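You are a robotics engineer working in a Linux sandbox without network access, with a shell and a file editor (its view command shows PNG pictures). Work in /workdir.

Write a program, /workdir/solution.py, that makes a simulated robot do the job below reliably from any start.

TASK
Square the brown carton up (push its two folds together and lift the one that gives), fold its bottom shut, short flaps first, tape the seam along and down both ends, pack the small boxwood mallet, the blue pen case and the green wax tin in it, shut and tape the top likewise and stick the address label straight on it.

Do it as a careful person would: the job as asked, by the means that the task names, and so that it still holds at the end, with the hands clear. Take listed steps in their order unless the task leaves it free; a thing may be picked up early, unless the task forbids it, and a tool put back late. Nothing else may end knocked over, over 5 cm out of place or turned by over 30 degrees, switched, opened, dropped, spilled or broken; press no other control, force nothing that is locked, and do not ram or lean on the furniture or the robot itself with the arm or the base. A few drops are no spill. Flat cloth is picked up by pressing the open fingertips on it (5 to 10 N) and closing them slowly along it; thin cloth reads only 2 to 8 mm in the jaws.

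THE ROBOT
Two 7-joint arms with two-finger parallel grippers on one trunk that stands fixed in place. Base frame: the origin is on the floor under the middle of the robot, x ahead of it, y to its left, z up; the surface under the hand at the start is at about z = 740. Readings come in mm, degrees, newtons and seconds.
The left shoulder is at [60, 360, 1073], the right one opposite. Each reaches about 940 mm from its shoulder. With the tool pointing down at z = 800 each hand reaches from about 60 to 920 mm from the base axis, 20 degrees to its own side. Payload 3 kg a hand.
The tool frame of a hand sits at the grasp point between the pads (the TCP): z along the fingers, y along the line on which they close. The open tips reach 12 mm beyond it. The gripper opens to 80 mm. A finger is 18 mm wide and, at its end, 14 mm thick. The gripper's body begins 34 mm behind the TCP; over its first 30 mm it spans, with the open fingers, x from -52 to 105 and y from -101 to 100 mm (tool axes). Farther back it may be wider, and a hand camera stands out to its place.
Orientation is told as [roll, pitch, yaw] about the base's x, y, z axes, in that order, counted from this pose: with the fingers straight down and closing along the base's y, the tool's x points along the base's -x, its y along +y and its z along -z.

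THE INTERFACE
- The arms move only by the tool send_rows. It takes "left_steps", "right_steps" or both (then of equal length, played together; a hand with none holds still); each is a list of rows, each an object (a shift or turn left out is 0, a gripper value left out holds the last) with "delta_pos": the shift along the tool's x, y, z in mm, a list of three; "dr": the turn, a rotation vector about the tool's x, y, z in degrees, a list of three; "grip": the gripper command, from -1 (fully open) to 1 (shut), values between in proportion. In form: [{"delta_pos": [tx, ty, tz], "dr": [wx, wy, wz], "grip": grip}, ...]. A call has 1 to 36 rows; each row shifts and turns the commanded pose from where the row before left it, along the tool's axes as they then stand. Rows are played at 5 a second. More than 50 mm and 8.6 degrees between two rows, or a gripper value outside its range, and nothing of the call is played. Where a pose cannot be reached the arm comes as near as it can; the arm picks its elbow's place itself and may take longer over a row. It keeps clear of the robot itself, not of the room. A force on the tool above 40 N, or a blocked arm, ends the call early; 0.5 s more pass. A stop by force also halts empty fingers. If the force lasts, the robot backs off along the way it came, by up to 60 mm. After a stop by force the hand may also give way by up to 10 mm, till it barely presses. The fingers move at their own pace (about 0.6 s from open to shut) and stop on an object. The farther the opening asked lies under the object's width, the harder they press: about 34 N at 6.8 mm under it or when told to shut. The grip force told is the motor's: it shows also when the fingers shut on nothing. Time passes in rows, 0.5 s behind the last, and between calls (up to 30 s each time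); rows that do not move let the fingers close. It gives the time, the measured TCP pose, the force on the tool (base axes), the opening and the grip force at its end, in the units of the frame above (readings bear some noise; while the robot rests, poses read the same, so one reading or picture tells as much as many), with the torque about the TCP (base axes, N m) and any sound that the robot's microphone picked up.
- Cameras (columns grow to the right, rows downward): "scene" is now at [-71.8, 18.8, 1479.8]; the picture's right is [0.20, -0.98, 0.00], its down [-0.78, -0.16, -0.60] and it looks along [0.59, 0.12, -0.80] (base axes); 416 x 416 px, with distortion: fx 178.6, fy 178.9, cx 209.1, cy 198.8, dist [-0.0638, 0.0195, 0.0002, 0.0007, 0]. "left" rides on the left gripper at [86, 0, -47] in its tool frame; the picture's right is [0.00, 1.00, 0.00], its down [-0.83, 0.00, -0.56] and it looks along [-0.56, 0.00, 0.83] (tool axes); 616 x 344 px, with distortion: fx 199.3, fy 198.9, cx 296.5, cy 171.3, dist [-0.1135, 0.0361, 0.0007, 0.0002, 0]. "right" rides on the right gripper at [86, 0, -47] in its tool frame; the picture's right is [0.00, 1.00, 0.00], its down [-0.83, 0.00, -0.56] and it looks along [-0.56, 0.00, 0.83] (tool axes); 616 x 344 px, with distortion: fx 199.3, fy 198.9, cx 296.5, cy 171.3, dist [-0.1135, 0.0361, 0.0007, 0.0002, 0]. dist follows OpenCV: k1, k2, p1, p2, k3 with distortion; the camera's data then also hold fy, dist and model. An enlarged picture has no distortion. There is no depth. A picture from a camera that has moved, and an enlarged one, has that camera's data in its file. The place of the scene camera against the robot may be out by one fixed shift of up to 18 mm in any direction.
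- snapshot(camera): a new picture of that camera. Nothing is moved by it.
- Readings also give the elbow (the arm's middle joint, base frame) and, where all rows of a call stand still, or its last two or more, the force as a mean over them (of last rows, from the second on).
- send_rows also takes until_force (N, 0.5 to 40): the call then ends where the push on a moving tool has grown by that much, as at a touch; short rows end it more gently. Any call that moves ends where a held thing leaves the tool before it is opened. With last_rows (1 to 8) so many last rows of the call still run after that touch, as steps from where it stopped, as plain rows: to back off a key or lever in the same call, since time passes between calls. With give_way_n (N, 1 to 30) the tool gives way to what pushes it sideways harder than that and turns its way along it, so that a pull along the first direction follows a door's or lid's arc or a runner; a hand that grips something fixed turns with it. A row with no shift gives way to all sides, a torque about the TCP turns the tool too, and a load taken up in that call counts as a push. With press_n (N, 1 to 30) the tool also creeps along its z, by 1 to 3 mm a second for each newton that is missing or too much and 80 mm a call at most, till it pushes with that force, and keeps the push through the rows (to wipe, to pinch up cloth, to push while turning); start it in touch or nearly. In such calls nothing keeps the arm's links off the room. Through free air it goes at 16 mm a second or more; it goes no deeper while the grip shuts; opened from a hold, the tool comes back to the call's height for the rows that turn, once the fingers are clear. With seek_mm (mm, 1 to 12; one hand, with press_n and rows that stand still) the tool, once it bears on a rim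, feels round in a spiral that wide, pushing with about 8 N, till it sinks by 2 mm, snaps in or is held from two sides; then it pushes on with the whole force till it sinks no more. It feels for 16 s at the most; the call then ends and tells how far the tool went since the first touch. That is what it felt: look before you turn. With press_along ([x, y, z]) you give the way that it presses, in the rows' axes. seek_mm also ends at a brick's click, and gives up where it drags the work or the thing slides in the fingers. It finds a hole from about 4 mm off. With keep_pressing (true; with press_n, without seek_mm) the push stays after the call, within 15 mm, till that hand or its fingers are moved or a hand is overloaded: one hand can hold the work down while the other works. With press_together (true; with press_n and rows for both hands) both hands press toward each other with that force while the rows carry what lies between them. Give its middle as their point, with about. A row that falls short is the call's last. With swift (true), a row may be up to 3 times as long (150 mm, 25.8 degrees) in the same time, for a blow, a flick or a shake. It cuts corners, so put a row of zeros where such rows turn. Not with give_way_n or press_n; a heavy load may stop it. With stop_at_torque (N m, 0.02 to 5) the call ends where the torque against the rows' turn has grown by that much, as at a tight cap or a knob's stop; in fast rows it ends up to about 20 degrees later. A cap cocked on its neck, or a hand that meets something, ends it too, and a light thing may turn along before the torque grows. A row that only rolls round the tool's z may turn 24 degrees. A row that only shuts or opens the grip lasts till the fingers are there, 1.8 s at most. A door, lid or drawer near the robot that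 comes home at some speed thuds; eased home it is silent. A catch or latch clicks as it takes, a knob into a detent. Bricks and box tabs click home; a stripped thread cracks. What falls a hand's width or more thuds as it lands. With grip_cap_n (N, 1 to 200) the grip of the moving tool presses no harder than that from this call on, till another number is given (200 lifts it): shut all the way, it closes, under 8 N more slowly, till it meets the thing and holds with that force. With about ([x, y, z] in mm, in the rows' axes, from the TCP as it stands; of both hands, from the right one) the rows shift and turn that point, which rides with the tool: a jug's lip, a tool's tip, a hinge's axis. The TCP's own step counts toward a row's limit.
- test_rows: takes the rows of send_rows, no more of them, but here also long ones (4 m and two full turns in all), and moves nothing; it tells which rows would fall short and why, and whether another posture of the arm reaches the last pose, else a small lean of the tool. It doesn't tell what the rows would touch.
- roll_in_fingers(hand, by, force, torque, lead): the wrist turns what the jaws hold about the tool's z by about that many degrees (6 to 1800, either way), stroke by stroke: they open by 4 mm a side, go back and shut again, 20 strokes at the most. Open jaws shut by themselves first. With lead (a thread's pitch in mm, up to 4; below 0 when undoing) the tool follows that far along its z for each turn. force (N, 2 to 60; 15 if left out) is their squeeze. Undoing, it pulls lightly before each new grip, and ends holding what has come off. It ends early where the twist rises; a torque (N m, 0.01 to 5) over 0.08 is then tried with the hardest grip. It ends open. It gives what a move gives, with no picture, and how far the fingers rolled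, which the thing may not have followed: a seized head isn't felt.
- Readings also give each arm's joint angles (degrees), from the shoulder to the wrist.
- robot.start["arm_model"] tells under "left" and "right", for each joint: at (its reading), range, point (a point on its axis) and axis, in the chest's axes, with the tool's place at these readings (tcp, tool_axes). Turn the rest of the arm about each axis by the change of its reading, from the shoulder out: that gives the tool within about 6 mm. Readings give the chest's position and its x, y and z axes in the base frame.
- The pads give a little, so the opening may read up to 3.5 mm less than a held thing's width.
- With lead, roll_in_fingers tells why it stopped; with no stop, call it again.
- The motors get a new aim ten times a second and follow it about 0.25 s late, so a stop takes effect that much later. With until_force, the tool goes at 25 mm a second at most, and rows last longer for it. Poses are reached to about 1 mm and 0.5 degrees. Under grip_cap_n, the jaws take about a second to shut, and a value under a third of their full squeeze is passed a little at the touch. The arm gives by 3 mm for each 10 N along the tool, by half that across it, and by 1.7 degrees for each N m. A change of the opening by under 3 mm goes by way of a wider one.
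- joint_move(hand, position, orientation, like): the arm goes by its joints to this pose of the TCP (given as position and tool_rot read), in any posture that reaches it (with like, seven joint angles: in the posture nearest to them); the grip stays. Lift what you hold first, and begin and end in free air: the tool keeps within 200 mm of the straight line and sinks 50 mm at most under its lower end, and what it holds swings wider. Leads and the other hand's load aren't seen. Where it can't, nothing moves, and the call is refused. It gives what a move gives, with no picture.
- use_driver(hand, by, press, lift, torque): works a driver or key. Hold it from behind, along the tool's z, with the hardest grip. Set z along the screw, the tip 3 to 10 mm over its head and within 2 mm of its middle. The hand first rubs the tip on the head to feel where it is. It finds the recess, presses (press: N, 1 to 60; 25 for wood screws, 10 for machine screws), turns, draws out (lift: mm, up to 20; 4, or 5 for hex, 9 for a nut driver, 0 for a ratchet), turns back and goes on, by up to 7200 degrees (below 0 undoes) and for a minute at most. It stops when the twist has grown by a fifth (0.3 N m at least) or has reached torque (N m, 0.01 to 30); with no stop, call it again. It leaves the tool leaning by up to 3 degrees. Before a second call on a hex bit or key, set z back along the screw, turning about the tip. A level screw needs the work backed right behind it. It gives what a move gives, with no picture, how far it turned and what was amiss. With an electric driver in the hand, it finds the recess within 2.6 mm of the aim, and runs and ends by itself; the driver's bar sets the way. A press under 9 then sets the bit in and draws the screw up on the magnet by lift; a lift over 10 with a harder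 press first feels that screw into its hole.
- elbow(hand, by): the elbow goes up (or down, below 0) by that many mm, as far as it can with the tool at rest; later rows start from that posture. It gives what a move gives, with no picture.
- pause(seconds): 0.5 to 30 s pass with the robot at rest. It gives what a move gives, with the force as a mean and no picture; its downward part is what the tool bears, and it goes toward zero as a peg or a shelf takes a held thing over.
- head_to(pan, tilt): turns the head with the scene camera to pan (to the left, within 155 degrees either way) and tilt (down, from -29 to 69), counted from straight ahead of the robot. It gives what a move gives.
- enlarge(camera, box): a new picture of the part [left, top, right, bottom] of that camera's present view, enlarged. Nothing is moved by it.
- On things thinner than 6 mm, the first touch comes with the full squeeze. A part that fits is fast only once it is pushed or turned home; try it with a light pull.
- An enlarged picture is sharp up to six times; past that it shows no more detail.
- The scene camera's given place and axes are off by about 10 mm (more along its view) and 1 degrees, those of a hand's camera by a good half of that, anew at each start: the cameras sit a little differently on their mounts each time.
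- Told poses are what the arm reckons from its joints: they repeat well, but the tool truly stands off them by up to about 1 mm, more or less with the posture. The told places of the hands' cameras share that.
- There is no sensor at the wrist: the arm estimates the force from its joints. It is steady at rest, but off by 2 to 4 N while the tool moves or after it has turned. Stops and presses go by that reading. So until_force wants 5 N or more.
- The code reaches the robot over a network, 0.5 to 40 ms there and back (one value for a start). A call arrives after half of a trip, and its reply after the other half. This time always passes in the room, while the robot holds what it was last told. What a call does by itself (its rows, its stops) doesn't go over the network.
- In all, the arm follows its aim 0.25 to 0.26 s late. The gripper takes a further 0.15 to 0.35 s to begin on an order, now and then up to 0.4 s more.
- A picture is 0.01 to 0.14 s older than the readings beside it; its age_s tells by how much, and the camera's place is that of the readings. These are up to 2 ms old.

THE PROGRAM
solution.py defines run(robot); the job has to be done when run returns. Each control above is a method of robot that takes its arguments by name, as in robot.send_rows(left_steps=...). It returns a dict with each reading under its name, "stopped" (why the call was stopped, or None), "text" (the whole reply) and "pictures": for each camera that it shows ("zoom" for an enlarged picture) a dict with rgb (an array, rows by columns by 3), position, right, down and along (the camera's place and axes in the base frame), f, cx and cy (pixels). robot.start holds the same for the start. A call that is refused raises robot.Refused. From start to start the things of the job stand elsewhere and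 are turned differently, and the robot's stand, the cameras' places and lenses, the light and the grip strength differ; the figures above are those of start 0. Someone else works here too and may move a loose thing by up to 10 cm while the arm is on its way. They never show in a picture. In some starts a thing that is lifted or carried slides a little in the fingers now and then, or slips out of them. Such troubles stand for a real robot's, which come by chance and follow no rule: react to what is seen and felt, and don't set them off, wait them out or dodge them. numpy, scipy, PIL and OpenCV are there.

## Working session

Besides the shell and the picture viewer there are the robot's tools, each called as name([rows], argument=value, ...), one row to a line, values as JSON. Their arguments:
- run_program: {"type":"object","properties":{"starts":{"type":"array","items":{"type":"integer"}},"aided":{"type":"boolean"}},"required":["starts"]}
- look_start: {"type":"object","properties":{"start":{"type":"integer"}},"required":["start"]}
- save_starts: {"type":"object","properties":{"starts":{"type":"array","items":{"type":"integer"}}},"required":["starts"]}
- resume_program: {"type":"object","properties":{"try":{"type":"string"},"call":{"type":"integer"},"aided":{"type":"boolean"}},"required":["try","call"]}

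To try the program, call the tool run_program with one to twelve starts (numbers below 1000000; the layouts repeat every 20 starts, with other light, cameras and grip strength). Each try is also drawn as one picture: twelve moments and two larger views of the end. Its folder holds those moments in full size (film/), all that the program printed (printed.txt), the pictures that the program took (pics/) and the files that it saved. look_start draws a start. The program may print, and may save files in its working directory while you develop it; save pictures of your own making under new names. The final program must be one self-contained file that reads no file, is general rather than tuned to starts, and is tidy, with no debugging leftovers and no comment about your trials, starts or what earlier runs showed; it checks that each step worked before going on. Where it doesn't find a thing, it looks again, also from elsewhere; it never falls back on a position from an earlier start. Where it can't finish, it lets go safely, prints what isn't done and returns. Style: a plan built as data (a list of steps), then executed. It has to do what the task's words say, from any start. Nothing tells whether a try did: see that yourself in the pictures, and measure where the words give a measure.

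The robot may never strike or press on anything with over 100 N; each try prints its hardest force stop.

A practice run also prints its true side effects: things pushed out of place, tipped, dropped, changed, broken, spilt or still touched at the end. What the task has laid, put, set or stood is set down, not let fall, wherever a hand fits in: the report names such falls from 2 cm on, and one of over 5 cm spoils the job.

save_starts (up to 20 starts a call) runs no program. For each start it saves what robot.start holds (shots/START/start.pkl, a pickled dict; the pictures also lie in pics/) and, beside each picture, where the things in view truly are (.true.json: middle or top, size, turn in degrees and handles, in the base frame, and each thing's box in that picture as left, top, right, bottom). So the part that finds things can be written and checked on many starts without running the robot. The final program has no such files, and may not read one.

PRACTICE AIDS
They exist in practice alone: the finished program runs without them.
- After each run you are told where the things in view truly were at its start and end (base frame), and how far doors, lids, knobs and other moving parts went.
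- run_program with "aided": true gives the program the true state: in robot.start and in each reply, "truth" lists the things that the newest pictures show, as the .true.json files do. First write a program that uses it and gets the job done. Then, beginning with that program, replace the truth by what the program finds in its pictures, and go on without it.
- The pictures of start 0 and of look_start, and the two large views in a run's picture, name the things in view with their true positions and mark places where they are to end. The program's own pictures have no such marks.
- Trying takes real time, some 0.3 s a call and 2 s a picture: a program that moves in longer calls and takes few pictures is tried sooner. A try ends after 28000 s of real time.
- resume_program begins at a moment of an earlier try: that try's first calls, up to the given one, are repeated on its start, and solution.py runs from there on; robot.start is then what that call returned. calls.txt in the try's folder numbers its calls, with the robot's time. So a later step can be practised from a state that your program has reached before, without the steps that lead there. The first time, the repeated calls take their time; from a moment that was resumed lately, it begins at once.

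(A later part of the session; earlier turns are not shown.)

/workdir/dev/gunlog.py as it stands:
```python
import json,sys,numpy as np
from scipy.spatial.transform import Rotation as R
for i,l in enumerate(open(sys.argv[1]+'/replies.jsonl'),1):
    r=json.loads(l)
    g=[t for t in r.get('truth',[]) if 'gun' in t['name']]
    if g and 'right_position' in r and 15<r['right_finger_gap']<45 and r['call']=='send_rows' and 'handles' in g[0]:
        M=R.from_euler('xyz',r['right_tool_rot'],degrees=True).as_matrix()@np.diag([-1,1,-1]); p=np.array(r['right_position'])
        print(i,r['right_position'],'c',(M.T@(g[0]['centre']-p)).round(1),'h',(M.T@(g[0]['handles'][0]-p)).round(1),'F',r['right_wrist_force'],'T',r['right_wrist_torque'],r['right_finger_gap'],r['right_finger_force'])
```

```bash
cd /workdir && sed -n '/^def run/,$p' runs/048_start0/solution.py; echo -------; sed -n '/^def run/,$p' runs/047_start0/solution.py; echo ------; python3 dev/gunlog.py runs/047_start0 | tail -40
```

```text
def run_tape(arms, box, rim):
    wall, top = HALF_LENGTH + CARD / 2 + ROLLER_RADIUS, rim + CARD / 2 + ROLLER_RADIUS
    longer = 0.0

    def gun(x, z, pitch):
        return box(holding_gun(x - longer * cos(pitch), z + longer * sin(pitch), pitch))

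    press_flaps(arms, box, rim)
    arms.go("right", [gun(wall + 14, rim - 20, 80).plus(-130 * Y), gun(wall + 14, rim - 45, 80)])
    arms.go("right", gun(wall - 7, rim - 45, 80), step=3, dwell=3)
    arms.go("right", gun(wall - 7, rim - 5, 80), step=6, dwell=1)
    arms.go("right", [gun(wall - 8, rim + 4, 78), gun(wall - 13, rim + 10, 75), gun(120, top + 4, 70)], step=4, turn=1.5)
    longer = feel_for_top(arms, lambda z: gun(119, top + z, 70)) / sin(70)
    arms.go("right", gun(66, top - 1.3, 70), step=6, dwell=1)

    R = tool_axes(Y, 35)
    hold = box(Pose(vec(20, 62, rim + CARD / 2) - R @ vec(9, 0, 12), R, 80))
    arms.shift("left", vec(-10, 0, 30), step=10)
    arms.shift("left", vec(-20, 20, 50))
    arms.swing("left", hold.plus(vec(-70, 60, 70)))
    arms.go("left", [hold.plus(vec(-70, 60, 60)), hold.plus(vec(0, 15, 15))])
    arms.go("left", [hold.plus(5 * Z), hold.plus(-7 * Z)], step=5, dwell=1)

    arms.go("right", [gun(x, top - np.interp(x, [-60, 66], [2.5, 1.3]), np.interp(x, [-100, 66], [41, 70]))
                      for x in sweep(60, -120, 9)], dwell=1)
    arms.go("right", [gun(-wall - 2, rim + 9, 41), gun(-wall - 5, rim - 4, 41)], step=4, dwell=2)
    arms.go("right", gun(-wall + 5, rim - 6, 41), step=3, dwell=2)
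    arms.go("right", gun(-wall + 5, rim - 47, 41), step=5, dwell=2)
    arms.heard.clear()
    for pitch in range(46, 80, 5):
        blade = max(0, 27 * sin(pitch) - 11 * cos(pitch) - ROLLER_RADIUS)
        arms.go("right", gun(-wall + 5 - blade, rim - 47, pitch), turn=1.5, dwell=2)
        if "snap" in arms.heard:
            break
    arms.shift("right", -30 * X, step=4)


def turn_over(arms, box, goal):
    """Squeezes the long walls between the fingertips of both hands and rolls the carton over."""
    def squeeze(hand, height, lean, camera_up, off=-3.5):
        out = SIDE[hand] * Y
        R = tool_axes(-out, -lean) if camera_up else tool_axes(out, lean)
        edge = R @ vec(9 if camera_up else -9, 0, 12)
        return Pose((HALF_WIDTH + CARD / 2 + off) * out + height * Z - edge, R, 80)

    def rolled(hand, angle):
        level = squeeze(hand, 230, 90, True)
        return level._replace(R=rot(Y, -angle) @ level.R)

    hover(arms, 260, **{hand: box(squeeze(hand, 110, 50, True, 40)) for hand in HANDS})
    both(arms, box, lambda hand: [squeeze(hand, 110, 50, True, 15)])
    both(arms, box, lambda hand: [squeeze(hand, 110, 50, True)], step=3, dwell=2)
    both(arms, box, lambda hand: [squeeze(hand, 130, 50, True)], step=6)
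    both(arms, box, lambda hand: [squeeze(hand, 130 + 2.5 * (a - 50), a, True) for a in sweep(50, 90, 4)])
    both(arms, box, lambda hand: [rolled(hand, a) for a in sweep(0, 180, 6)])
    both(arms, goal, lambda hand: [rolled(hand, 180)], step=10, turn=2)
    both(arms, goal, lambda hand: [squeeze(hand, 112 + (a - 30) / 0.6, a, False) for a in sweep(90, 30, 4)])
    both(arms, goal, lambda hand: [squeeze(hand, 95, 30, False)], step=3, dwell=2)
    both(arms, goal, lambda hand: [squeeze(hand, 97, 30, False, 25)], step=8)
    both(arms, goal, lambda hand: [squeeze(hand, 230, 30, False, 30)])


# ---------------------------------------------------------------- packing

# hold: the hand in the thing's Place; turns: turns of that Place that leave the thing alike;
# laid: the hand in the carton's Place as it lets go. The hand fits in only along the carton,
# so the pen case goes in crosswise with the tin on it, and the mallet head first beside them.
Item = namedtuple("Item", "width hold turns slides laid")
ITEMS = {
    "pen case": Item(40, Pose(vec(0, 0, 20), tool_axes(X, -23), 66), (0, 180), (0, -25, 25, -45, 45, -62, 62),
                     Pose(vec(0, 8, 38), tool_axes(Y, -23))),
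    "tin": Item(56, Pose(vec(0, 0, 20), tool_axes(X, -5), 80), range(0, 360, 20), (0,),
                Pose(vec(0, -14, 53), tool_axes(Y, -9))),
    "mallet": Item(24, Pose(vec(25, 0, 25)+rot(X,22)@vec(0,0,3.5), rot(X,22)@tool_axes(X, 6), 44), (0,), (0, 20),
                   Pose(vec(15, 42, 77), rot(X, 20) @ tool_axes(X, -14))),
}


def feel(arms, hand, pose, push, above=4.0, below=10.0):
    """Lowers the hand toward pose step by step till it pushes; returns how far over pose that was."""
    arms.go(hand, pose.plus(above * Z), step=10, dwell=3)
    free = arms.force(hand)[2]
    for height in np.arange(above - 1.5, -below, -1.5):
        arms.go(hand, pose.plus(height * Z), dwell=2)
        if arms.force(hand)[2] - free > push:
            return height
    raise Failed("the fingers meet nothing")


def best_pose(arms, hand, poses, things, room=8):
    """Of the poses within reach, the one with most room round the hand; None if there is none."""
    model = arms.model[hand]
    rated = [(min(clearance(hand_points(pose), things), 30), pose) for pose in poses]
    rated = [(free, model.margin(model.posture(pose), [pose]), pose) for free, pose in rated if free >= room]
    rated = [(free + min(margin, 40) / 4, pose) for free, margin, pose in rated if margin > 6]
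    return max(rated, key=lambda entry: entry[0])[1] if rated else None


def best_hold(arms, name, place, things, room=8):
    item = ITEMS[name]
    return best_pose(arms, "left", [place.moved(yaw=turn)(item.hold) for turn in item.turns], without(things, name), room)


def drag(arms, hand, touch, place, goal):
    """Presses the fingertips on a thing at touch and slides it from place to goal."""
    hover(arms, 230, **{hand: touch})
    arms.go(hand, touch.plus(30 * Z))
    feel(arms, hand, touch, 5)
    pressed = place.inside(arms.aim[hand])
    arms.go(hand, [place.toward(goal, share)(pressed) for share in sweep(0, 1, 0.1)], step=8, turn=3)
    arms.shift(hand, 200 * Z)


def set_clear(arms, name, things):
    """Takes a thing wherever it can be reached and sets it down where the hand has room."""
    item, place, others = ITEMS[name], things[name], without(things, name)
    hold = best_pose(arms, "left", [place.moved(x=x, yaw=turn)(item.hold._replace(R=tool_axes(X, lean)))
                                    for x in item.slides for turn in item.turns for lean in (0, -20, -40)], others, room=4)
    moves = sorted(((x, y, turn) for x in range(-200, 201, 20) for y in range(-200, 201, 20) for turn in range(-60, 61, 20)),
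                   key=np.linalg.norm)
    for move in moves if hold else ():
        goal = place.moved(*move)
        laid = goal(place.inside(hold))
        if clearance(outline(name, goal), others) > 12 and best_pose(arms, "left", [laid], others, 12) \
                and best_hold(arms, name, goal, things, 18):
            take(arms, name, hold)
            arms.go("left", [laid.with_gap(0).plus(z * Z) for z in (120, 15)], step=20)
            arms.go("left", laid.with_gap(0), step=4)
            arms.grip("left", hold.gap)
            arms.shift("left", 200 * Z)
            return
    raise Failed(f"there is no room to take the {name}")


def take(arms, name, hold):
    way = [arms.model["left"].outward(hold.plus(-back * hold.R[:, 2])) for back in (220, 130, 80, 40)]
    hover(arms, 220, left=way[0])
    arms.go("left", way)
    arms.go("left", hold, step=10)
    arms.grip("left", 0)
    arms.go("left", way[-1].with_gap(0), step=8)
    arms.go("left", [pose.with_gap(0) for pose in way[::-1]], step=25)


def lay_in(arms, name, box):
    item = ITEMS[name]
    laid = box(item.laid)
    hover(arms, 280, left=laid)
    arms.set_elbow("left", 45)
    arms.go("left", laid.plus(90 * Z), step=20)
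    arms.go("left", laid.plus(40 * Z), step=10)
    arms.go("left", laid.plus(15 * Z), step=5)
    arms.try_move(laid, step=3, until_force=7)
    szoom(arms,box.at((0,0,100)))
    arms.grip("left", item.width + 14)
    arms.shift("left", 30 * Z, step=10)
    arms.shift("left", 200 * Z)
ARM_MODEL= {'left': {'at': [4.02, -35.57, 2.82, 151.39, 1.81, 64.37, 5.53], 'range': [[-164.0, 164.0], [-99.0, 99.0], [-164.0, 164.0], [6.0, 174.0], [-164.0, 164.0], [-33.0, 179.0], [-209.0, 119.0]], 'point': [[60.0, 360.0, 0.0], [60.0, 360.0, 0.0], [-123.3, 372.9, 257.0], [-56.8, 364.1, 305.0], [322.7, 324.9, 211.8], [322.7, 324.9, 211.8], [409.9, 316.4, 104.4]], 'axis': [[0.0, 0.0, -1.0], [0.0701, 0.9975, 0.0], [0.5802, -0.0407, -0.8134], [0.1099, 0.9935, 0.0286], [-0.8958, 0.0865, 0.436], [0.0962, 0.9954, 0.0002], [0.0039, -0.0005, 1.0]], 'slides': [False, False, False, False, False, False, False], 'tcp': [409.5, 316.5, 4.4], 'tool_axes': [[-1.0, -0.0001, 0.0039], [-0.0001, 1.0, 0.0005], [-0.0039, 0.0005, -1.0]]}, 'right': {'at': [38.15, -12.21, 4.85, 130.48, 1.27, 61.7, 42.21], 'range': [[-164.0, 164.0], [-99.0, 99.0], [-164.0, 164.0], [6.0, 174.0], [-164.0, 164.0], [-33.0, 179.0], [-209.0, 119.0]], 'point': [[60.0, -360.0, 0.0], [60.0, -360.0, 0.0], [7.5, -401.3, 308.9], [66.3, -346.2, 326.2], [344.0, -90.8, 216.7], [344.0, -90.8, 216.7], [408.9, -31.5, 109.7]], 'axis': [[0.0, 0.0, 1.0], [-0.6178, 0.7863, 0.0], [-0.1663, -0.1306, 0.9774], [-0.6806, 0.7324, -0.0179], [0.6507, 0.593, -0.4743], [-0.6729, 0.7397, 0.0017], [-0.0013, 0.0011, -1.0]], 'slides': [False, False, False, False, False, False, False], 'tcp': [408.8, -31.4, 9.7], 'tool_axes': [[-1.0, -0.0015, 0.0013], [-0.0015, 1.0, 0.0011], [-0.0013, 0.0011, -1.0]]}}


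# ======== DEV ONLY
import builtins, json
def log(*a):
    with open('log.txt','a') as f: builtins.print(*a,file=f)
_call=Arms.call
def T(arms): return {t['name'].replace('brown carton ',''):t for t in arms.now.get('truth',[])}
def I(v): return str(np.round(v).astype(int).tolist()).replace(' ','')
def call(self,name,**k):
    import inspect
    r=_call(self,name,**k); self.n=getattr(self,'n',0)+1
    with open('replies.jsonl','a') as f: f.write(json.dumps({'call':name,**{k:v for k,v in r.items() if k not in('pictures','text')},'tail':r['text'].split('head pan, tilt')[-1]},default=str)+'\n')
    if name in('snapshot','enlarge'): return r
    fn=[f.function for f in inspect.stack(0)[1:] if f.function not in('_send','try_move','move','go','shift','grip','both','wait','call')][0]
    l=self.now; t=T(self); s=f"{self.n} {fn[:12]} t{l['clock']:.0f}"
    for h in HANDS:
        if h+'_steps' in k or k.get('hand')==h: s+=f" {h[0]}{I(l[h+'_position'])} F{I(l[h+'_wrist_force'])} g{l[h+'_finger_gap']:.0f}"
        elif np.linalg.norm(l[h+'_wrist_force'])>6: s+=f" {h[0]}F{I(l[h+'_wrist_force'])}"
        q=np.array(l[h+'_joint angles']); m=self.model[h]
        if (h+'_steps' in k and np.minimum(q-m.range[:,0],m.range[:,1]-q).min()<4) or k.get('hand')==h: s+=' q'+I(q)
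    old=getattr(self,'seen',{}); new={}
    if 'brown carton' in t: c=t['brown carton']; new['C']=f"{I(c['centre'])}y{c['yaw']:.0f}t{c['tilt']:.0f}"
    for n in sorted(t):
        if 'now' in t[n] and n not in('back wall','right wall'): new[''.join(w[0] for w in n.split()[:2])]=f":{t[n]['now']:.0f}"
    s+=''.join(f' {a}{b}' for a,b in new.items() if old.get(a)!=b); self.seen={**old,**new}
    tail=[x for x in r['text'].split('head pan, tilt')[-1].split('\n')[1:] if not x.startswith('stops so far')]
    log(s,' / '.join(tail)[:200])
    return r
Arms.call=call
_init=Arms.__init__
def init(self,robot):
    if 'arm_model' not in robot.start: robot.start['arm_model']=ARM_MODEL
    _init(self,robot)
Arms.__init__=init
def truth(arms,cam='scene'): arms.call('snapshot',camera=cam); return T(arms)
def true_box(arms):
    t=truth(arms); c=t['brown carton']; yaw=wrap(c['yaw'],180)
    if 'inside' in t: return Place(*t['inside']['top'][:2],yaw)
    p=Place(*c['centre'][:2],c['yaw']).moved(y=-86.6 if c['centre'][2]<830 else 86.6); return Place(p.x,p.y,yaw)
def _proj(c,P):
    P=np.atleast_2d(P)-c['position']; x=P@c['right']/(P@c['along']); y=P@c['down']/(P@c['along'])
    if 'dist' in c:
        k1,k2,p1,p2,k3=c['dist']; r2=x*x+y*y; g=1+k1*r2+k2*r2*r2
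        x,y=x*g,y*g
    return np.c_[c['cx']+c['f']*x,c['cy']+c.get('fy',c['f'])*y]
def szoom(arms,P,half=45):
    if not hasattr(arms,'sc'): arms.sc=arms.call('snapshot',camera='scene')['pictures']['scene']
    x,y=_proj(arms.sc,vec(*P))[0]
    return arms.call('enlarge',camera='scene',box=[int(x-half),int(y-half),int(x+half),int(y+half)])
def true_things(arms,cam='scene'):
    t=truth(arms,cam); out={}
    for k,n,d in(('pen case','blue pen case',0),('tin','green wax tin',0),('mallet','small boxwood mallet',90),('feeder','address label',90),('gun','blue tape gun',0)):
        if n in t: out[k]=Place(*t[n]['centre'][:2],t[n]['yaw']+d)
    return out
def show(arms,cam='scene'):
    t=truth(arms,cam)
    log('   ',*[f"{n.split()[-1]}{I(v['centre'])}y{v['yaw']:.0f}t{v['tilt']:.0f}" for n,v in t.items() if 'tilt' in v])
def cam_pose(target,along,dist,down):
    a=unit(along); r=unit(np.cross(down,a)); d=np.cross(a,r)
    R=Rotation.from_matrix(np.c_[r,d,a]@np.c_[vec(0,1,0),vec(-.829,0,-.559),vec(-.559,0,.829)].T).as_matrix()
    return Pose(vec(*target)-a*dist-R@vec(86,0,-47),R)
def hzoom(arms,h,k=2,at=(300,172)):
    w,hh=308/k,172/k
    return arms.call('enlarge',camera=h,box=[int(at[0]-w),int(at[1]-hh),int(at[0]+w),int(at[1]+hh)])
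def run(robot):
    arms=Arms(robot); box=true_box(arms); th=true_things(arms); F=th['feeder']; M=arms.model['left']
    szoom(arms,box.at((-124,0,70)),20)
    R=rot(Y,35-90)@tool_axes(Y,-25)
    at=lambda x,z,g=None: F(Pose(vec(x,0,z),R,g))
    way=[at(-80,190,36),at(-80,150),at(-80,110),at(-80,82),at(-49,82)]
    m,q=M.best_posture(way); log(m,q); log(arms.swing('left',way[0],q))
    p=cam_pose(F.at((-20,0,85)),(0,1,-.55),260,-Z); hover(arms,280,right=p); arms.go('right',p)
    arms.go('left',way[:-1],step=20); arms.go('left',way[-1],step=6); hzoom(arms,'right',3)
    arms.go('left',[at(-49,82,g) for g in(28,20,12,6,0,0,0)]); hzoom(arms,'right',3); show(arms,'right')
    for x,z in((-55,95),(-55,120),(-60,160),(-70,220)):
        arms.go('left',at(x,z),step=5,dwell=2); hzoom(arms,'right',2); show(arms,'right')
    hzoom(arms,'left',1.05)
-------
def run_tape(arms, box, rim):
    wall, top = HALF_LENGTH + CARD / 2 + ROLLER_RADIUS, rim + CARD / 2 + ROLLER_RADIUS
    longer = 0.0

    def gun(x, z, pitch):
        return box(holding_gun(x - longer * cos(pitch), z + longer * sin(pitch), pitch))

    press_flaps(arms, box, rim)
    arms.go("right", [gun(wall + 14, rim - 20, 80).plus(-130 * Y), gun(wall + 14, rim - 45, 80)])
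    arms.go("right", gun(wall - 7, rim - 45, 80), step=3, dwell=3)
    arms.go("right", gun(wall - 7, rim - 5, 80), step=6, dwell=1)
    arms.go("right", [gun(wall - 8, rim + 4, 78), gun(wall - 13, rim + 10, 75), gun(120, top + 4, 70)], step=4, turn=1.5)
    longer = feel_for_top(arms, lambda z: gun(119, top + z, 70)) / sin(70)
    arms.go("right", gun(66, top - 1.3, 70), step=6, dwell=1)

    R = tool_axes(Y, 35)
    hold = box(Pose(vec(20, 62, rim + CARD / 2) - R @ vec(9, 0, 12), R, 80))
    arms.shift("left", vec(-10, 0, 30), step=10)
< truncated lines 256-284 >
...rue)
        return level._replace(R=rot(Y, -angle) @ level.R)

    hover(arms, 260, **{hand: box(squeeze(hand, 110, 50, True, 40)) for hand in HANDS})
    both(arms, box, lambda hand: [squeeze(hand, 110, 50, True, 15)])
    both(arms, box, lambda hand: [squeeze(hand, 110, 50, True)], step=3, dwell=2)
    both(arms, box, lambda hand: [squeeze(hand, 130, 50, True)], step=6)
    both(arms, box, lambda hand: [squeeze(hand, 130 + 2.5 * (a - 50), a, True) for a in sweep(50, 90, 4)])
    both(arms, box, lambda hand: [rolled(hand, a) for a in sweep(0, 180, 6)])
    both(arms, goal, lambda hand: [rolled(hand, 180)], step=10, turn=2)
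    both(arms, goal, lambda hand: [squeeze(hand, 112 + (a - 30) / 0.6, a, False) for a in sweep(90, 30, 4)])
    both(arms, goal, lambda hand: [squeeze(hand, 95, 30, False)], step=3, dwell=2)
    both(arms, goal, lambda hand: [squeeze(hand, 97, 30, False, 25)], step=8)
    both(arms, goal, lambda hand: [squeeze(hand, 230, 30, False, 30)])


# ---------------------------------------------------------------- packing

# hold: the hand in the thing's Place; turns: turns of that Place that leave the thing alike;
# laid: the hand in the carton's Place as it lets go. The hand fits in only along the carton,
# so the pen case goes in crosswise with the tin on it, and the mallet head first beside them.
Item = namedtuple("Item", "width hold turns slides laid")
ITEMS = {
    "pen case": Item(40, Pose(vec(0, 0, 20), tool_axes(X, -23), 66), (0, 180), (0, -25, 25, -45, 45, -62, 62),
                     Pose(vec(0, 8, 38), tool_axes(Y, -23))),
    "tin": Item(56, Pose(vec(0, 0, 20), tool_axes(X, -5), 80), range(0, 360, 20), (0,),
                Pose(vec(0, -14, 53), tool_axes(Y, -9))),
    "mallet": Item(24, Pose(vec(25, 0, 25)+rot(X,22)@vec(0,0,3.5), rot(X,22)@tool_axes(X, 6), 44), (0,), (0, 20),
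                   Pose(vec(15, 42, 77), rot(X, 20) @ tool_axes(X, -14))),
}


def feel(arms, hand, pose, push, above=4.0, below=10.0):
    """Lowers the hand toward pose step by step till it pushes; returns how far over pose that was."""
    arms.go(hand, pose.plus(above * Z), step=10, dwell=3)
    free = arms.force(hand)[2]
    for height in np.arange(above - 1.5, -below, -1.5):
        arms.go(hand, pose.plus(height * Z), dwell=2)
        if arms.force(hand)[2] - free > push:
            return height
    raise Failed("the fingers meet nothing")


def best_pose(arms, hand, poses, things, room=8):
    """Of the poses within reach, the one with most room round the hand; None if there is none."""
    model = arms.model[hand]
    rated = [(min(clearance(hand_points(pose), things), 30), pose) for pose in poses]
    rated = [(free, model.margin(model.posture(pose), [pose]), pose) for free, pose in rated if free >= room]
    rated = [(free + min(margin, 40) / 4, pose) for free, margin, pose in rated if margin > 6]
    return max(rated, key=lambda entry: entry[0])[1] if rated else None


def best_hold(arms, name, place, things, room=8):
    item = ITEMS[name]
    return best_pose(arms, "left", [place.moved(yaw=turn)(item.hold) for turn in item.turns], without(things, name), room)


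def drag(arms, hand, touch, place, goal):
    """Presses the fingertips on a thing at touch and slides it from place to goal."""
    hover(arms, 230, **{hand: touch})
    arms.go(hand, touch.plus(30 * Z))
    feel(arms, hand, touch, 5)
    pressed = place.inside(arms.aim[hand])
    arms.go(hand, [place.toward(goal, share)(pressed) for share in sweep(0, 1, 0.1)], step=8, turn=3)
    arms.shift(hand, 200 * Z)


def set_clear(arms, name, things):
    """Takes a thing wherever it can be reached and sets it down where the hand has room."""
    item, place, others = ITEMS[name], things[name], without(things, name)
    hold = best_pose(arms, "left", [place.moved(x=x, yaw=turn)(item.hold._replace(R=tool_axes(X, lean)))
                                    for x in item.slides for turn in item.turns for lean in (0, -20, -40)], others, room=4)
    moves = sorted(((x, y, turn) for x in range(-200, 201, 20) for y in range(-200, 201, 20) for turn in range(-60, 61, 20)),
                   key=np.linalg.norm)
    for move in moves if hold else ():
        goal = place.moved(*move)
        laid = goal(place.inside(hold))
        if clearance(outline(name, goal), others) > 12 and best_pose(arms, "left", [laid], others, 12) \
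                and best_hold(arms, name, goal, things, 18):
            take(arms, name, hold)
            arms.go("left", [laid.with_gap(0).plus(z * Z) for z in (120, 15)], step=20)
            arms.go("left", laid.with_gap(0), step=4)
            arms.grip("left", hold.gap)
            arms.shift("left", 200 * Z)
            return
    raise Failed(f"there is no room to take the {name}")


def take(arms, name, hold):
    way = [arms.model["left"].outward(hold.plus(-back * hold.R[:, 2])) for back in (220, 130, 80, 40)]
    hover(arms, 220, left=way[0])
    arms.go("left", way)
    arms.go("left", hold, step=10)
    arms.grip("left", 0)
    arms.go("left", way[-1].with_gap(0), step=8)
    arms.go("left", [pose.with_gap(0) for pose in way[::-1]], step=25)


def lay_in(arms, name, box):
    item = ITEMS[name]
    laid = box(item.laid)
    hover(arms, 280, left=laid)
    arms.set_elbow("left", 45)
    arms.go("left", laid.plus(90 * Z), step=20)
    arms.go("left", laid.plus(40 * Z), step=10)
    arms.go("left", laid.plus(15 * Z), step=5)
    arms.try_move(laid, step=3, until_force=7)
    szoom(arms,box.at((0,0,100)))
    arms.grip("left", item.width + 14)
    arms.shift("left", 30 * Z, step=10)
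    arms.shift("left", 200 * Z)
ARM_MODEL= {'left': {'at': [4.02, -35.57, 2.82, 151.39, 1.81, 64.37, 5.53], 'range': [[-164.0, 164.0], [-99.0, 99.0], [-164.0, 164.0], [6.0, 174.0], [-164.0, 164.0], [-33.0, 179.0], [-209.0, 119.0]], 'point': [[60.0, 360.0, 0.0], [60.0, 360.0, 0.0], [-123.3, 372.9, 257.0], [-56.8, 364.1, 305.0], [322.7, 324.9, 211.8], [322.7, 324.9, 211.8], [409.9, 316.4, 104.4]], 'axis': [[0.0, 0.0, -1.0], [0.0701, 0.9975, 0.0], [0.5802, -0.0407, -0.8134], [0.1099, 0.9935, 0.0286], [-0.8958, 0.0865, 0.436], [0.0962, 0.9954, 0.0002], [0.0039, -0.0005, 1.0]], 'slides': [False, False, False, False, False, False, False], 'tcp': [409.5, 316.5, 4.4], 'tool_axes': [[-1.0, -0.0001, 0.0039], [-0.0001, 1.0, 0.0005], [-0.0039, 0.0005, -1.0]]}, 'right': {'at': [38.15, -12.21, 4.85, 130.48, 1.27, 61.7, 42.21], 'range': [[-164.0, 164.0], [-99.0, 99.0], [-164.0, 164.0], [6.0, 174.0], [-164.0, 164.0], [-33.0, 179.0], [-209.0, 119.0]], 'point': [[60.0, -360.0, 0.0], [60.0, -360.0, 0.0], [7.5, -401.3, 308.9], [66.3, -346.2, 326.2], [344.0, -90.8, 216.7], [344.0, -90.8, 216.7], [408.9, -31.5, 109.7]], 'axis': [[0.0, 0.0, 1.0], [-0.6178, 0.7863, 0.0], [-0.1663, -0.1306, 0.9774], [-0.6806, 0.7324, -0.0179], [0.6507, 0.593, -0.4743], [-0.6729, 0.7397, 0.0017], [-0.0013, 0.0011, -1.0]], 'slides': [False, False, False, False, False, False, False], 'tcp': [408.8, -31.4, 9.7], 'tool_axes': [[-1.0, -0.0015, 0.0013], [-0.0015, 1.0, 0.0011], [-0.0013, 0.0011, -1.0]]}}


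# ======== DEV ONLY
import builtins, json
def log(*a):
    with open('log.txt','a') as f: builtins.print(*a,file=f)
_call=Arms.call
def T(arms): return {t['name'].replace('brown carton ',''):t for t in arms.now.get('truth',[])}
def I(v): return str(np.round(v).astype(int).tolist()).replace(' ','')
def call(self,name,**k):
    import inspect
    r=_call(self,name,**k); self.n=getattr(self,'n',0)+1
    with open('replies.jsonl','a') as f: f.write(json.dumps({'call':name,**{k:v for k,v in r.items() if k not in('pictures','text')},'tail':r['text'].split('head pan, tilt')[-1]},default=str)+'\n')
    if name in('snapshot','enlarge'): return r
    fn=[f.function for f in inspect.stack(0)[1:] if f.function not in('_send','try_move','move','go','shift','grip','both','wait','call')][0]
    l=self.now; t=T(self); s=f"{self.n} {fn[:12]} t{l['clock']:.0f}"
    for h in HANDS:
        if h+'_steps' in k or k.get('hand')==h: s+=f" {h[0]}{I(l[h+'_position'])} F{I(l[h+'_wrist_force'])} g{l[h+'_finger_gap']:.0f}"
        elif np.linalg.norm(l[h+'_wrist_force'])>6: s+=f" {h[0]}F{I(l[h+'_wrist_force'])}"
        q=np.array(l[h+'_joint angles']); m=self.model[h]
        if (h+'_steps' in k and np.minimum(q-m.range[:,0],m.range[:,1]-q).min()<4) or k.get('hand')==h: s+=' q'+I(q)
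    old=getattr(self,'seen',{}); new={}
    if 'brown carton' in t: c=t['brown carton']; new['C']=f"{I(c['centre'])}y{c['yaw']:.0f}t{c['tilt']:.0f}"
    for n in sorted(t):
        if 'now' in t[n] and n not in('back wall','right wall'): new[''.join(w[0] for w in n.split()[:2])]=f":{t[n]['now']:.0f}"
    s+=''.join(f' {a}{b}' for a,b in new.items() if old.get(a)!=b); self.seen={**old,**new}
    tail=[x for x in r['text'].split('head pan, tilt')[-1].split('\n')[1:] if not x.startswith('stops so far')]
    log(s,' / '.join(tail)[:200])
    return r
Arms.call=call
_init=Arms.__init__
def init(self,robot):
    if 'arm_model' not in robot.start: robot.start['arm_model']=ARM_MODEL
    _init(self,robot)
Arms.__init__=init
def truth(arms,cam='scene'): arms.call('snapshot',camera=cam); return T(arms)
def true_box(arms):
    t=truth(arms); c=t['brown carton']; yaw=wrap(c['yaw'],180)
    if 'inside' in t: return Place(*t['inside']['top'][:2],yaw)
    p=Place(*c['centre'][:2],c['yaw']).moved(y=-86.6 if c['centre'][2]<830 else 86.6); return Place(p.x,p.y,yaw)
def _proj(c,P):
    P=np.atleast_2d(P)-c['position']; x=P@c['right']/(P@c['along']); y=P@c['down']/(P@c['along'])
    if 'dist' in c:
        k1,k2,p1,p2,k3=c['dist']; r2=x*x+y*y; g=1+k1*r2+k2*r2*r2
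        x,y=x*g,y*g
    return np.c_[c['cx']+c['f']*x,c['cy']+c.get('fy',c['f'])*y]
def szoom(arms,P,half=45):
    if not hasattr(arms,'sc'): arms.sc=arms.call('snapshot',camera='scene')['pictures']['scene']
    x,y=_proj(arms.sc,vec(*P))[0]
    return arms.call('enlarge',camera='scene',box=[int(x-half),int(y-half),int(x+half),int(y+half)])
def true_things(arms,cam='scene'):
    t=truth(arms,cam); out={}
    for k,n,d in(('pen case','blue pen case',0),('tin','green wax tin',0),('mallet','small boxwood mallet',90),('feeder','address label',90),('gun','blue tape gun',0)):
        if n in t: out[k]=Place(*t[n]['centre'][:2],t[n]['yaw']+d)
    return out
def show(arms,cam='scene'):
    t=truth(arms,cam)
    log('   ',*[f"{n.split()[-1]}{I(v['centre'])}y{v['yaw']:.0f}t{v['tilt']:.0f}" for n,v in t.items() if 'tilt' in v])
def cam_pose(target,along,dist,down):
    a=unit(along); r=unit(np.cross(down,a)); d=np.cross(a,r)
    R=Rotation.from_matrix(np.c_[r,d,a]@np.c_[vec(0,1,0),vec(-.829,0,-.559),vec(-.559,0,.829)].T).as_matrix()
    return Pose(vec(*target)-a*dist-R@vec(86,0,-47),R)
def hzoom(arms,h,k=2,at=(300,172)):
    w,hh=308/k,172/k
    return arms.call('enlarge',camera=h,box=[int(at[0]-w),int(at[1]-hh),int(at[0]+w),int(at[1]+hh)])
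def run(robot):
    arms=Arms(robot); box=true_box(arms); log(box.x,box.y,box.yaw); rim=RIM_UPRIGHT
    run_tape(arms,box,RIM_UPRIGHT)
    arms.shift('right',120*Z); arms.shift('left',60*Z)
    arms.go('right',box(holding_gun(-40,rim+80,80)).plus(-150*Y))
    put_gun_back(arms,Place(423,-416,10))
    hover(arms,300,left=Pose(vec(420,330,1050),tool_axes(Y)))
    show(arms); szoom(arms,box.at((0,0,100)))
------
2 [384.4, -439.5, 1061.6] c [-41.9  16.5  -4.8] h [50.2 -0.7 10.5] F [1.4, -0.7, -2.4] T [0.32, 0.67, 0.04] 22.0 33.9
4 [383.8, -440.3, 1061.4] c [-42.6  17.2  -5.1] h [50.5  0.2 10.3] F [0.3, -0.4, -2.8] T [0.23, 0.61, 0.12] 22.0 33.9
5 [699.8, -12.4, 986.0] c [-42.2  16.9  -6.4] h [49.9  0.2  9.6] F [3.1, -0.3, -0.1] T [-0.01, 0.72, 0.53] 22.0 34.2
6 [679.7, -12.2, 986.5] c [-42.3  17.2  -6.2] h [50.5  0.5 10. ] F [7.8, 1.5, 1.9] T [-0.07, -0.1, 0.54] 22.0 33.9
7 [679.5, -12.7, 1026.9] c [-41.9  17.5  -5.6] h [49.9  0.6 10.4] F [6.1, 1.5, 0.8] T [0.06, -0.01, 0.33] 22.0 34.2
8 [637.5, -11.5, 1046.4] c [-42.3  17.1  -6. ] h [49.7 -0.4 10.4] F [2.7, 0.3, -0.5] T [0.2, 0.7, 0.33] 22.0 33.9
9 [637.0, -11.8, 1048.9] c [-42.   17.7  -5.7] h [50.1  0.3  9.7] F [2.3, 1.0, 0.2] T [0.13, 0.74, 0.3] 22.0 33.9
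10 [636.7, -12.2, 1047.3] c [-42.2  16.9  -5.3] h [49.5  0.4 10. ] F [1.9, 1.0, 0.1] T [0.14, 0.75, 0.32] 22.0 34.2
11 [636.7, -12.0, 1045.4] c [-42.3  16.9  -5.5] h [49.8 -0.6  9.9] F [2.8, 1.1, 0.2] T [0.09, 0.75, 0.39] 22.0 33.6
12 [636.0, -11.2, 1043.7] c [-41.9  17.8  -5.2] h [50.2  0.3 10.2] F [3.2, 1.1, 0.6] T [0.08, 0.73, 0.47] 22.0 34.6
13 [636.1, -11.3, 1042.5] c [-42.5  17.4  -6.3] h [50.4  0.3 10.3] F [3.5, 1.6, -0.1] T [0.14, 0.72, 0.51] 22.0 34.3
14 [635.8, -11.4, 1040.5] c [-41.7  18.   -6. ] h [50.3  0.6 10.4] F [4.4, 2.3, 0.2] T [0.13, 0.68, 0.65] 22.0 34.0
15 [636.3, -11.4, 1040.3] c [-42.3  17.1  -6.1] h [49.7  0.1 10.3] F [2.5, 1.6, 1.8] T [0.12, 0.58, 0.42] 22.0 33.9
16 [636.5, -11.3, 1039.2] c [-42.6  17.5  -6.3] h [49.9  0.4 10.2] F [3.9, 1.2, 5.4] T [-0.03, 0.29, 0.47] 22.0 33.8
17 [585.4, -11.9, 1039.9] c [-42.5  17.6  -5.6] h [50.4 -0.2 10.9] F [4.7, -0.4, 9.1] T [0.13, 0.19, 0.58] 22.0 33.9
18 [585.5, -11.8, 1040.0] c [-42.6  17.5  -5.8] h [50.   0.6 10.7] F [3.4, -0.7, 10.0] T [0.08, 0.21, 0.44] 22.0 34.5
19 [585.0, -11.9, 1040.0] c [-42.4  17.1  -5.6] h [50.1  0.  10.9] F [3.7, 0.9, 9.8] T [0.13, 0.2, 0.48] 22.0 33.8
21 [584.7, -11.3, 1040.1] c [-42.5  17.3  -6.3] h [50.   0.3 10.2] F [2.3, 1.7, 9.5] T [0.06, 0.25, 0.36] 22.0 34.1
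22 [584.5, -11.3, 1040.0] c [-42.5  17.6  -6.3] h [50.1  0.5 10.2] F [3.4, 1.1, 10.1] T [-0.11, 0.23, 0.43] 22.0 33.7
23 [314.7, -10.9, 1000.9] c [-42.3  16.7  -5.5] h [49.8  0.2 10.7] F [1.9, 0.6, 4.5] T [0.2, 0.18, 0.37] 22.0 34.2
24 [293.6, -11.4, 984.7] c [-42.1  17.6  -5. ] h [50.  -0.4 10.2] F [2.6, 0.6, 0.7] T [0.06, 0.64, 0.51] 22.0 34.3
25 [302.3, -11.6, 982.0] c [-42.6  16.4  -5.9] h [50.1  0.5 10.5] F [-2.6, 0.0, 0.3] T [0.08, 1.38, 0.42] 22.0 34.0
26 [301.9, -10.8, 941.5] c [-42.6  16.8  -5.8] h [50.1  0.  10.8] F [-1.9, 0.2, 0.9] T [0.03, 1.2, 0.36] 22.0 33.6
27 [315.4, -11.4, 951.0] c [-42.7  17.   -5.1] h [50.2  0.5 10.3] F [-2.2, 0.8, 1.0] T [-0.02, 1.28, 0.31] 22.0 34.1
28 [326.9, -11.1, 959.0] c [-42.7  16.   -5.5] h [49.6  0.3  9.9] F [-2.2, -0.4, -0.1] T [0.03, 1.34, 0.37] 22.0 34.4
29 [298.8, -11.5, 959.8] c [-42.   16.1  -5.9] h [50.2  0.6 10.4] F [3.8, 0.5, -0.5] T [0.24, 0.63, 0.48] 22.0 34.3
30 [298.3, -11.1, 1079.9] c [-42.5  16.4  -5.4] h [49.1  0.3  9.9] F [3.2, 0.8, -0.9] T [0.27, 0.57, 0.53] 22.0 34.1
31 [299.2, -11.2, 1079.5] c [-43.   16.2  -5.4] h [49.3  0.6 10.1] F [2.0, 0.4, 0.6] T [0.09, 0.62, 0.42] 22.0 34.2
32 [509.9, -162.4, 1111.7] c [-42.9  16.8  -6.1] h [49.9  1.  10.2] F [3.7, 2.0, 0.3] T [0.0, 0.63, 0.49] 22.0 34.3
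33 [385.0, -439.2, 1061.8] c [-42.4  17.   -5. ] h [49.8  0.1 10.1] F [1.0, 1.8, -3.2] T [-0.06, 0.78, 0.08] 22.0 33.8
34 [384.2, -437.9, 787.5] c [-42.3  17.8  -4.8] h [50.  -0.2 10.2] F [0.6, 0.1, -3.3] T [0.18, 0.59, 0.08] 22.0 34.2
35 [384.2, -438.8, 771.9] c [-42.2  17.8  -5.4] h [49.8  0.6 10.5] F [-0.2, 0.1, -4.2] T [0.21, 0.52, 0.12] 22.0 33.7
```

```bash
cd /workdir && cat runs/024_start0/solution.py; echo -------; sed -n '/^def run/,$p' runs/014_start0/solution.py
```

```text
import numpy as np, cv2, json, pickle
from scipy.spatial.transform import Rotation as Rot
R0=np.diag([-1.,1,-1])
def V(*a): return np.array(a,float)
def unit(v): v=np.asarray(v,float); return v/np.linalg.norm(v)
def rpy(r,p,y): return Rot.from_euler('xyz',[r,p,y],degrees=True).as_matrix()@R0
def to_rpy(R): return Rot.from_matrix(R@R0).as_euler('xyz',degrees=True).tolist()
def rot(ax,deg): return Rot.from_rotvec(unit(ax)*np.radians(deg)).as_matrix()
def frame(z,x=None,y=None):
    z=unit(z)
    if x is not None:
        y=unit(np.cross(z,x)); x=np.cross(y,z)
    else:
        x=unit(np.cross(y,z)); y=np.cross(z,x)
    return np.c_[x,y,z]
class Bot:
    def __init__(s,robot):
        s.r=robot; s.last=robot.start; s.n=0; s.cmd={h:s.pose(h) for h in('left','right')}
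    def pose(s,h): return V(*s.last[h+'_position']),rpy(*s.last[h+'_tool_rot'])
    def call(s,name,**k):
        r=getattr(s.r,name)(**k)
        if 'left_position' in r: s.last=r
        with open('replies.jsonl','a') as f: f.write(json.dumps({'call':name,**{k:v for k,v in r.items() if k not in('pictures','text')},'tail':r['text'].split('head pan, tilt')[-1]},default=str)+'\n')
        return r
    def show(s,tag=''):
        l=s.last
        print(tag,'t',l['clock'],'stop:',l['stopped'])
        for h in('left','right'):
            print('   ',h[0],l[h+'_position'],l[h+'_tool_rot'],'F',l[h+'_wrist_force'],'T',l[h+'_wrist_torque'],'gap',l[h+'_finger_gap'],l[h+'_finger_force'])
    def go(s,left=None,right=None,step=40,turn=8,**kw):
        tg={h:t for h,t in(('left',left),('right',right)) if t is not None}
        n=1
        for h,t in tg.items():
            p,R=s.cmd[h]
            n=max(n,int(np.ceil(np.linalg.norm(t[0]-p)/step)),int(np.ceil(np.degrees(Rot.from_matrix(R.T@t[1]).magnitude())/turn)))
        P={}
        for h,t in tg.items():
            p,R=s.cmd[h]; w=Rot.from_matrix(R.T@t[1]).as_rotvec()
            P[h]=[(p+(t[0]-p)*i/n,R@Rot.from_rotvec(w*i/n).as_matrix())+tuple(t[2:]) for i in range(1,n+1)]
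        return path(s,**P,**kw)
    def by(s,h,d,**kw): return s.go(**{h:(s.cmd[h][0]+V(*d),s.cmd[h][1])},**kw)
def cam_pose(target,along,dist,down):
    a=unit(along); r=unit(np.cross(down,a)); d=np.cross(a,r)
    C=np.c_[r,d,a]; T=np.c_[V(0,1,0),V(-.829,0,-.559),V(-.559,0,.829)]
    R=C@T.T; R=Rot.from_matrix(R).as_matrix()
    return V(*target)-a*dist-R@V(86,0,-47),R
def proj(c,P):
    P=np.atleast_2d(P)-c['position']; x=P@c['right']/(P@c['along']); y=P@c['down']/(P@c['along'])
    if 'dist' in c:
        k1,k2,p1,p2,k3=c['dist']; r2=x*x+y*y; g=1+k1*r2+k2*r2*r2
        x,y=x*g+2*p1*x*y+p2*(r2+2*x*x),y*g+p1*(r2+2*y*y)+2*p2*x*y
    return np.c_[c['cx']+c['f']*x,c['cy']+c.get('fy',c['f'])*y]
def zoom(b,h,k=2,at=(300,172)):
    w,hh=308/k,172/k
    return b.call('enlarge',camera=h,box=[int(at[0]-w),int(at[1]-hh),int(at[0]+w),int(at[1]+hh)])
def truth(b,tag='',snap='scene',full=False):
    r=b.call('snapshot',camera=snap) if snap else b.last
    T={t['name'].replace('brown carton ',''):t for t in r.get('truth',[])}
    s=tag+' '
    if 'brown carton' in T: t=T['brown carton']; s+=f"C{t['centre']} y{t['yaw']} t{t['tilt']} "
    elif 'inside' in T: s+=f"I{T['inside']['top']} {T['inside']['yaw']} "
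    for k in sorted(T):
        if 'now' in T[k]: s+=''.join(w[0] for w in k.split()[:2])+f":{T[k]['now']:.1f} "
    print(s)
    if full:
        for k in T: print('     ',k,{a:v for a,v in T[k].items() if a in('centre','pivot','axis','yaw','tilt','handles')})
    return T
def brief(b,tag=''):
    l=b.last
    print(tag,l['clock'],*[f"{h[0]}{l[h+'_position']} F{l[h+'_wrist_force']} g{l[h+'_finger_gap']}" for h in('left','right')],l['stopped'] or '')
import builtins
def print(*a):
    with open('log.txt','a') as f: builtins.print(*a,file=f)
def path(b,left=None,right=None,**kw):
    rows={}
    for h,T in(('left',left),('right',right)):
        if T is None: continue
        p,R=b.cmd[h]; L=[]
        for t in T:
            row={'delta_pos':(R.T@(t[0]-p)).tolist(),'dr':np.degrees(Rot.from_matrix(R.T@t[1]).as_rotvec()).tolist()}
            if len(t)>2: row['grip']=t[2]
            L.append(row); p,R=t[0],t[1]
        rows[h+'_steps']=L; n=len(L); b.cmd[h]=(p,R)
    for i in range(0,n,36):
        r=b.call('send_rows',**{k:v[i:i+36] for k,v in rows.items()},**kw)
        if r['stopped'] or 'press_n' in kw:
            for h in('left','right'):
                if h+'_steps' in rows or 'limit' in (r['stopped'] or ''): b.cmd[h]=b.pose(h)
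        tail=r['text'].split('head pan, tilt')[1].split('\n')[1:]
        tail=[t for t in tail if t!=r['stopped'] and not t.startswith('stops so far')]
        if tail: print('   NOTE',' / '.join(tail)[:400])
        if r['stopped']: break
    for h in('left','right'):
        p,R=b.pose(h); e=np.linalg.norm(p-b.cmd[h][0]); a=np.degrees(Rot.from_matrix(R.T@b.cmd[h][1]).magnitude())
        if e>4+.5*np.linalg.norm(r[h+'_wrist_force']) or a>6: print('   RESYNC',h,round(e,1),round(a,1)); b.cmd[h]=(p,R)
    return r

def st(b,tag=''):
    l=b.last; T={t['name'].replace('brown carton ',''):t for t in l.get('truth',[])}
    s=f"{tag} t{l['clock']:.0f}"
    for h in('left','right'): s+=f" {h[0]}{np.round(l[h+'_position']).astype(int).tolist()} F{np.round(l[h+'_wrist_force']).astype(int).tolist()} g{l[h+'_finger_gap']:.0f}"
    if 'brown carton' in T: t=T['brown carton']; s+=f" C{[int(a) for a in t['centre']]} y{t['yaw']:.0f} t{t['tilt']}"
    for k in sorted(T):
        if 'now' in T[k] and abs(T[k]['now'])>.5 and k!='back wall': s+=' '+''.join(w[0] for w in k.split()[:2])+f":{T[k]['now']:.1f}"
    print(s.replace(', ',','),(l['stopped'] or '')[8:75])
def gunpose(roller,u,w,gu=-62):
    u=unit(u); w=unit(w); v=np.cross(w,u)
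    return V(*roller)+u*(gu-141.5)+v*(-17+50.5),np.c_[-u,v,-w]
def szoom(b,P,half=45):
    c=b.scene if hasattr(b,'scene') else None
    if c is None: c=b.scene=b.call('snapshot',camera='scene')['pictures']['scene']
    x,y=proj(c,V(*P))[0]
    return b.call('enlarge',camera='scene',box=[int(x-half),int(y-half),int(x+half),int(y+half)])
def ft(b,h='right'):
    l=b.last; g=[t for t in l.get('truth',[]) if 'tape' in t['name']]
    print('      F',l[h+'_wrist_force'],'T',l[h+'_wrist_torque'],'gap',l[h+'_finger_gap'],[(t['name'][5:],t['centre']) for t in g])
def J(b):
    print('       q',*[f"{h[0]}{np.round(b.last[h+'_joint angles']).astype(int).tolist()} e{np.round(b.last[h+'_elbow']).astype(int).tolist()}".replace(', ',',') for h in('left','right')])
def run(robot):
    b=Bot(robot); RL=rpy(0,0,-90); RR=rpy(0,0,90); Z=V(0,0,1); Y=V(0,1,0)
    truth(b); HL=V(490,123,742); HR=HL-240*Y
    def PR(th,off=0):
        t=np.radians(th); F=HR+170*V(0,-np.cos(t),np.sin(t)); tau=np.interp(th,[92,117],[0,25]); Q=rot((1,0,0),-tau)
        tb=np.radians(min(th,94)); back=0
        n=-Y if th<90 else V(0,-np.sin(t),-np.cos(t))
        side=min(n@Q@V(0,9,z) for z in(-12,34)); top=min((Q@p)[2] for p in(V(0,10,34),V(0,20,35),V(0,52,44)))
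        dz=np.interp(th,[80,92,108,115],[37,-2.5,-2.5,0])
        d=np.linalg.solve([n[1:],[0,1]],[2-side+off,1.75-top+dz+off])
        return F+V(0,*d)+Y*(np.interp(th,[97,135],[0,10])-back),Q@RR,-.5
    def PL(th):
        t=np.radians(th); up=np.interp(th,[56,72],[0,32])
        return HL+V(0,11+max(0,43-(56+up)/np.tan(t),43-(94+up)/np.tan(t))+np.interp(th,[45,60],[-1,3]),12+up),RL,-.5
    b.cmd['left']=(V(490,131,753),RL); b.cmd['right']=(V(490,-285,804),RR)
    for A in(range(20,51,3),range(53,72,3),[74,77]+list(range(80,91)),[91,92,93,94,94,94]):
        r=path(b,right=[PR(t) for t in A],left=[PL(t) for t in A]); st(b,A[-1])
        if r['stopped']: return
    b.by('left',(0,10,0)); b.by('left',(0,10,60)); b.by('left',(0,150,150)); st(b)
    for A in([96,98,100],[102,104,106,108,110],[112,114,116,118,120],[122,124,126,128,130],[132,134,135],[136],[137]):
        r=path(b,right=[PR(t) for t in list(A)+[A[-1]]*3]); st(b,A[-1])
        if r['stopped']: return
    szoom(b,(490,-100,850),50)
    b.call('pause',seconds=20); st(b); ft(b)
    path(b,right=[PR(t,np.interp(t,[100,135],[7,0])) for t in range(133,92,-3)]); st(b)
    b.by('right',(0,-40,10),step=10); b.by('right',(0,-10,70))
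    b.go(left=(V(480,300,1050),RL),right=(V(400,-250,1000),RR)); st(b)
    T=truth(b); c=V(*T['back bottom flap']['pivot']); h=c[2]-740; yg=c[1]; xp=c[0]+51+136
    if h<160: return
    def Gp(psi): t=np.radians(psi); return V(xp-262*np.cos(t)+h*np.sin(t),yg,740+262*np.sin(t)+h*np.cos(t))
    R=rot((0,1,0),-45)@RR
    b.go(right=(Gp(0)+V(-30,0,-15)-R[:,1]*40-R[:,2]*30,R,-1)); st(b); J(b)
    b.go(right=(Gp(0)+V(-30,0,-15)-R[:,1]*40,R),step=15)
    b.go(right=(Gp(0)+V(-5,0,-15)-R[:,1]*40,R),step=10); st(b,'hook'); J(b)
    path(b,right=[(Gp(a)-R[:,1]*np.interp(a,[10,45],[40,6]),R,np.interp(a,[10,45],[-1,.7])) for a in range(0,46,3)]); st(b)
    b.go(right=(Gp(45),R,1)); st(b,'pinch')
    path(b,right=[(Gp(a)+V(-(a-45)*4.5,0,min(10,a-45)),rot((0,1,0),a-90)@RR) for a in range(48,91,3)]); st(b); J(b)
    p=b.cmd['right'][0]; C0=p-V(85,0,0); C1=V(500,-60,p[2])
    path(b,right=[(C0+(C1-C0)*a/90+rot(Z,-a)@V(85,0,0),rot(Z,-a)@RR) for a in range(5,91,5)]); st(b)
    b.by('right',(0,0,-8),step=3); st(b); J(b)
    T=truth(b); szoom(b,(500,-60,900),50)
    print({k:v['pivot'] for k,v in T.items() if 'bottom' in k})
-------
def run(robot):
    b=Bot(robot)
    RL=rpy(0,0,-90); RR=rpy(0,0,90)
    b.go(left=(V(410,130,850),RL,-.5),right=(V(410,-312,850),RR,-.5))
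    b.go(left=(V(410,130,753),RL),right=(V(410,-312,753.5),RR),step=20)
    b.by('right',(0,25,0),step=2,until_force=6); st(b,'touch')
    b.cmd['left']=b.pose('left')
    pl=V(410,b.cmd['left'][0][1],753); pr=V(410,b.cmd['right'][0][1],753.5); s=V(0,9,0); m=V(80,0,0)
    b.go(left=(pl-s/4,RL),right=(pr+s/4,RR),step=3)
    pl+=m; pr+=m
    b.go(left=(pl-s/4,RL),right=(pr+s/4,RR),step=20); st(b,'mv')
    b.go(left=(pl-s,RL),right=(pr+s,RR),step=2); st(b,'sq')
    def sq(th): return s*np.interp(th,[4,12,30],[1,.4,.1])
    def fold(th):
        t=np.radians(th); back=max(0,43-56/np.tan(t),43-94/np.tan(t))
        return (pr+V(0,170-170*np.cos(t)-3*np.sin(t)-back,170*np.sin(t)-6-np.interp(th,[8,60],[0,5]))+sq(th),RR)
    for A in([2.5,3,3.5,4,5,6],[7,8,10,12,14,17,20],range(23,70,3),range(71,101,3)):
        path(b,right=[fold(t) for t in A],left=[(pl-sq(t),RL) for t in A]); st(b,A[-1])
    b.call('pause',seconds=1); st(b); b.call('pause',seconds=20); st(b); J(b)
    path(b,right=[(fold(t)[0]+V(0,-5,0),RR) for t in range(95,40,-4)]); st(b)
    b.go(left=(pl+V(0,10,60),RL),right=(b.cmd['right'][0]+V(0,-50,10),RR)); st(b)
    b.go(left=(V(480,300,1050),RL),right=(V(400,-250,1000),RR)); st(b)
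    T=truth(b); c=V(*T['back bottom flap']['pivot']); h=c[2]-740; yg=(c[1]+T['inside']['top'][1])/2; xp=c[0]+51+136
    def Gp(psi): t=np.radians(psi); return V(xp-262*np.cos(t)+h*np.sin(t),yg,740+262*np.sin(t)+h*np.cos(t))
    R=rot((0,1,0),-45)@RR
    b.go(right=(Gp(0)+V(-30,0,-15)-R[:,1]*40-R[:,2]*30,R,-1)); st(b); J(b)
    b.go(right=(Gp(0)+V(-30,0,-15)-R[:,1]*40,R),step=15)
    b.go(right=(Gp(0)+V(-5,0,-15)-R[:,1]*40,R),step=10); st(b,'hook'); J(b)
    path(b,right=[(Gp(a)-R[:,1]*np.interp(a,[10,45],[40,6]),R,np.interp(a,[10,45],[-1,.7])) for a in range(0,46,3)]); st(b)
    b.go(right=(Gp(45),R,1)); st(b,'pinch')
    b.call('snapshot',camera='scene')
    path(b,right=[(Gp(a)+V(-(a-45)*3,0,min(10,a-45)),rot((0,1,0),a-90)@RR) for a in range(48,91,3)]); st(b); J(b)
    b.by('right',(0,0,-10),step=3); st(b)
    truth(b,full=True)
```

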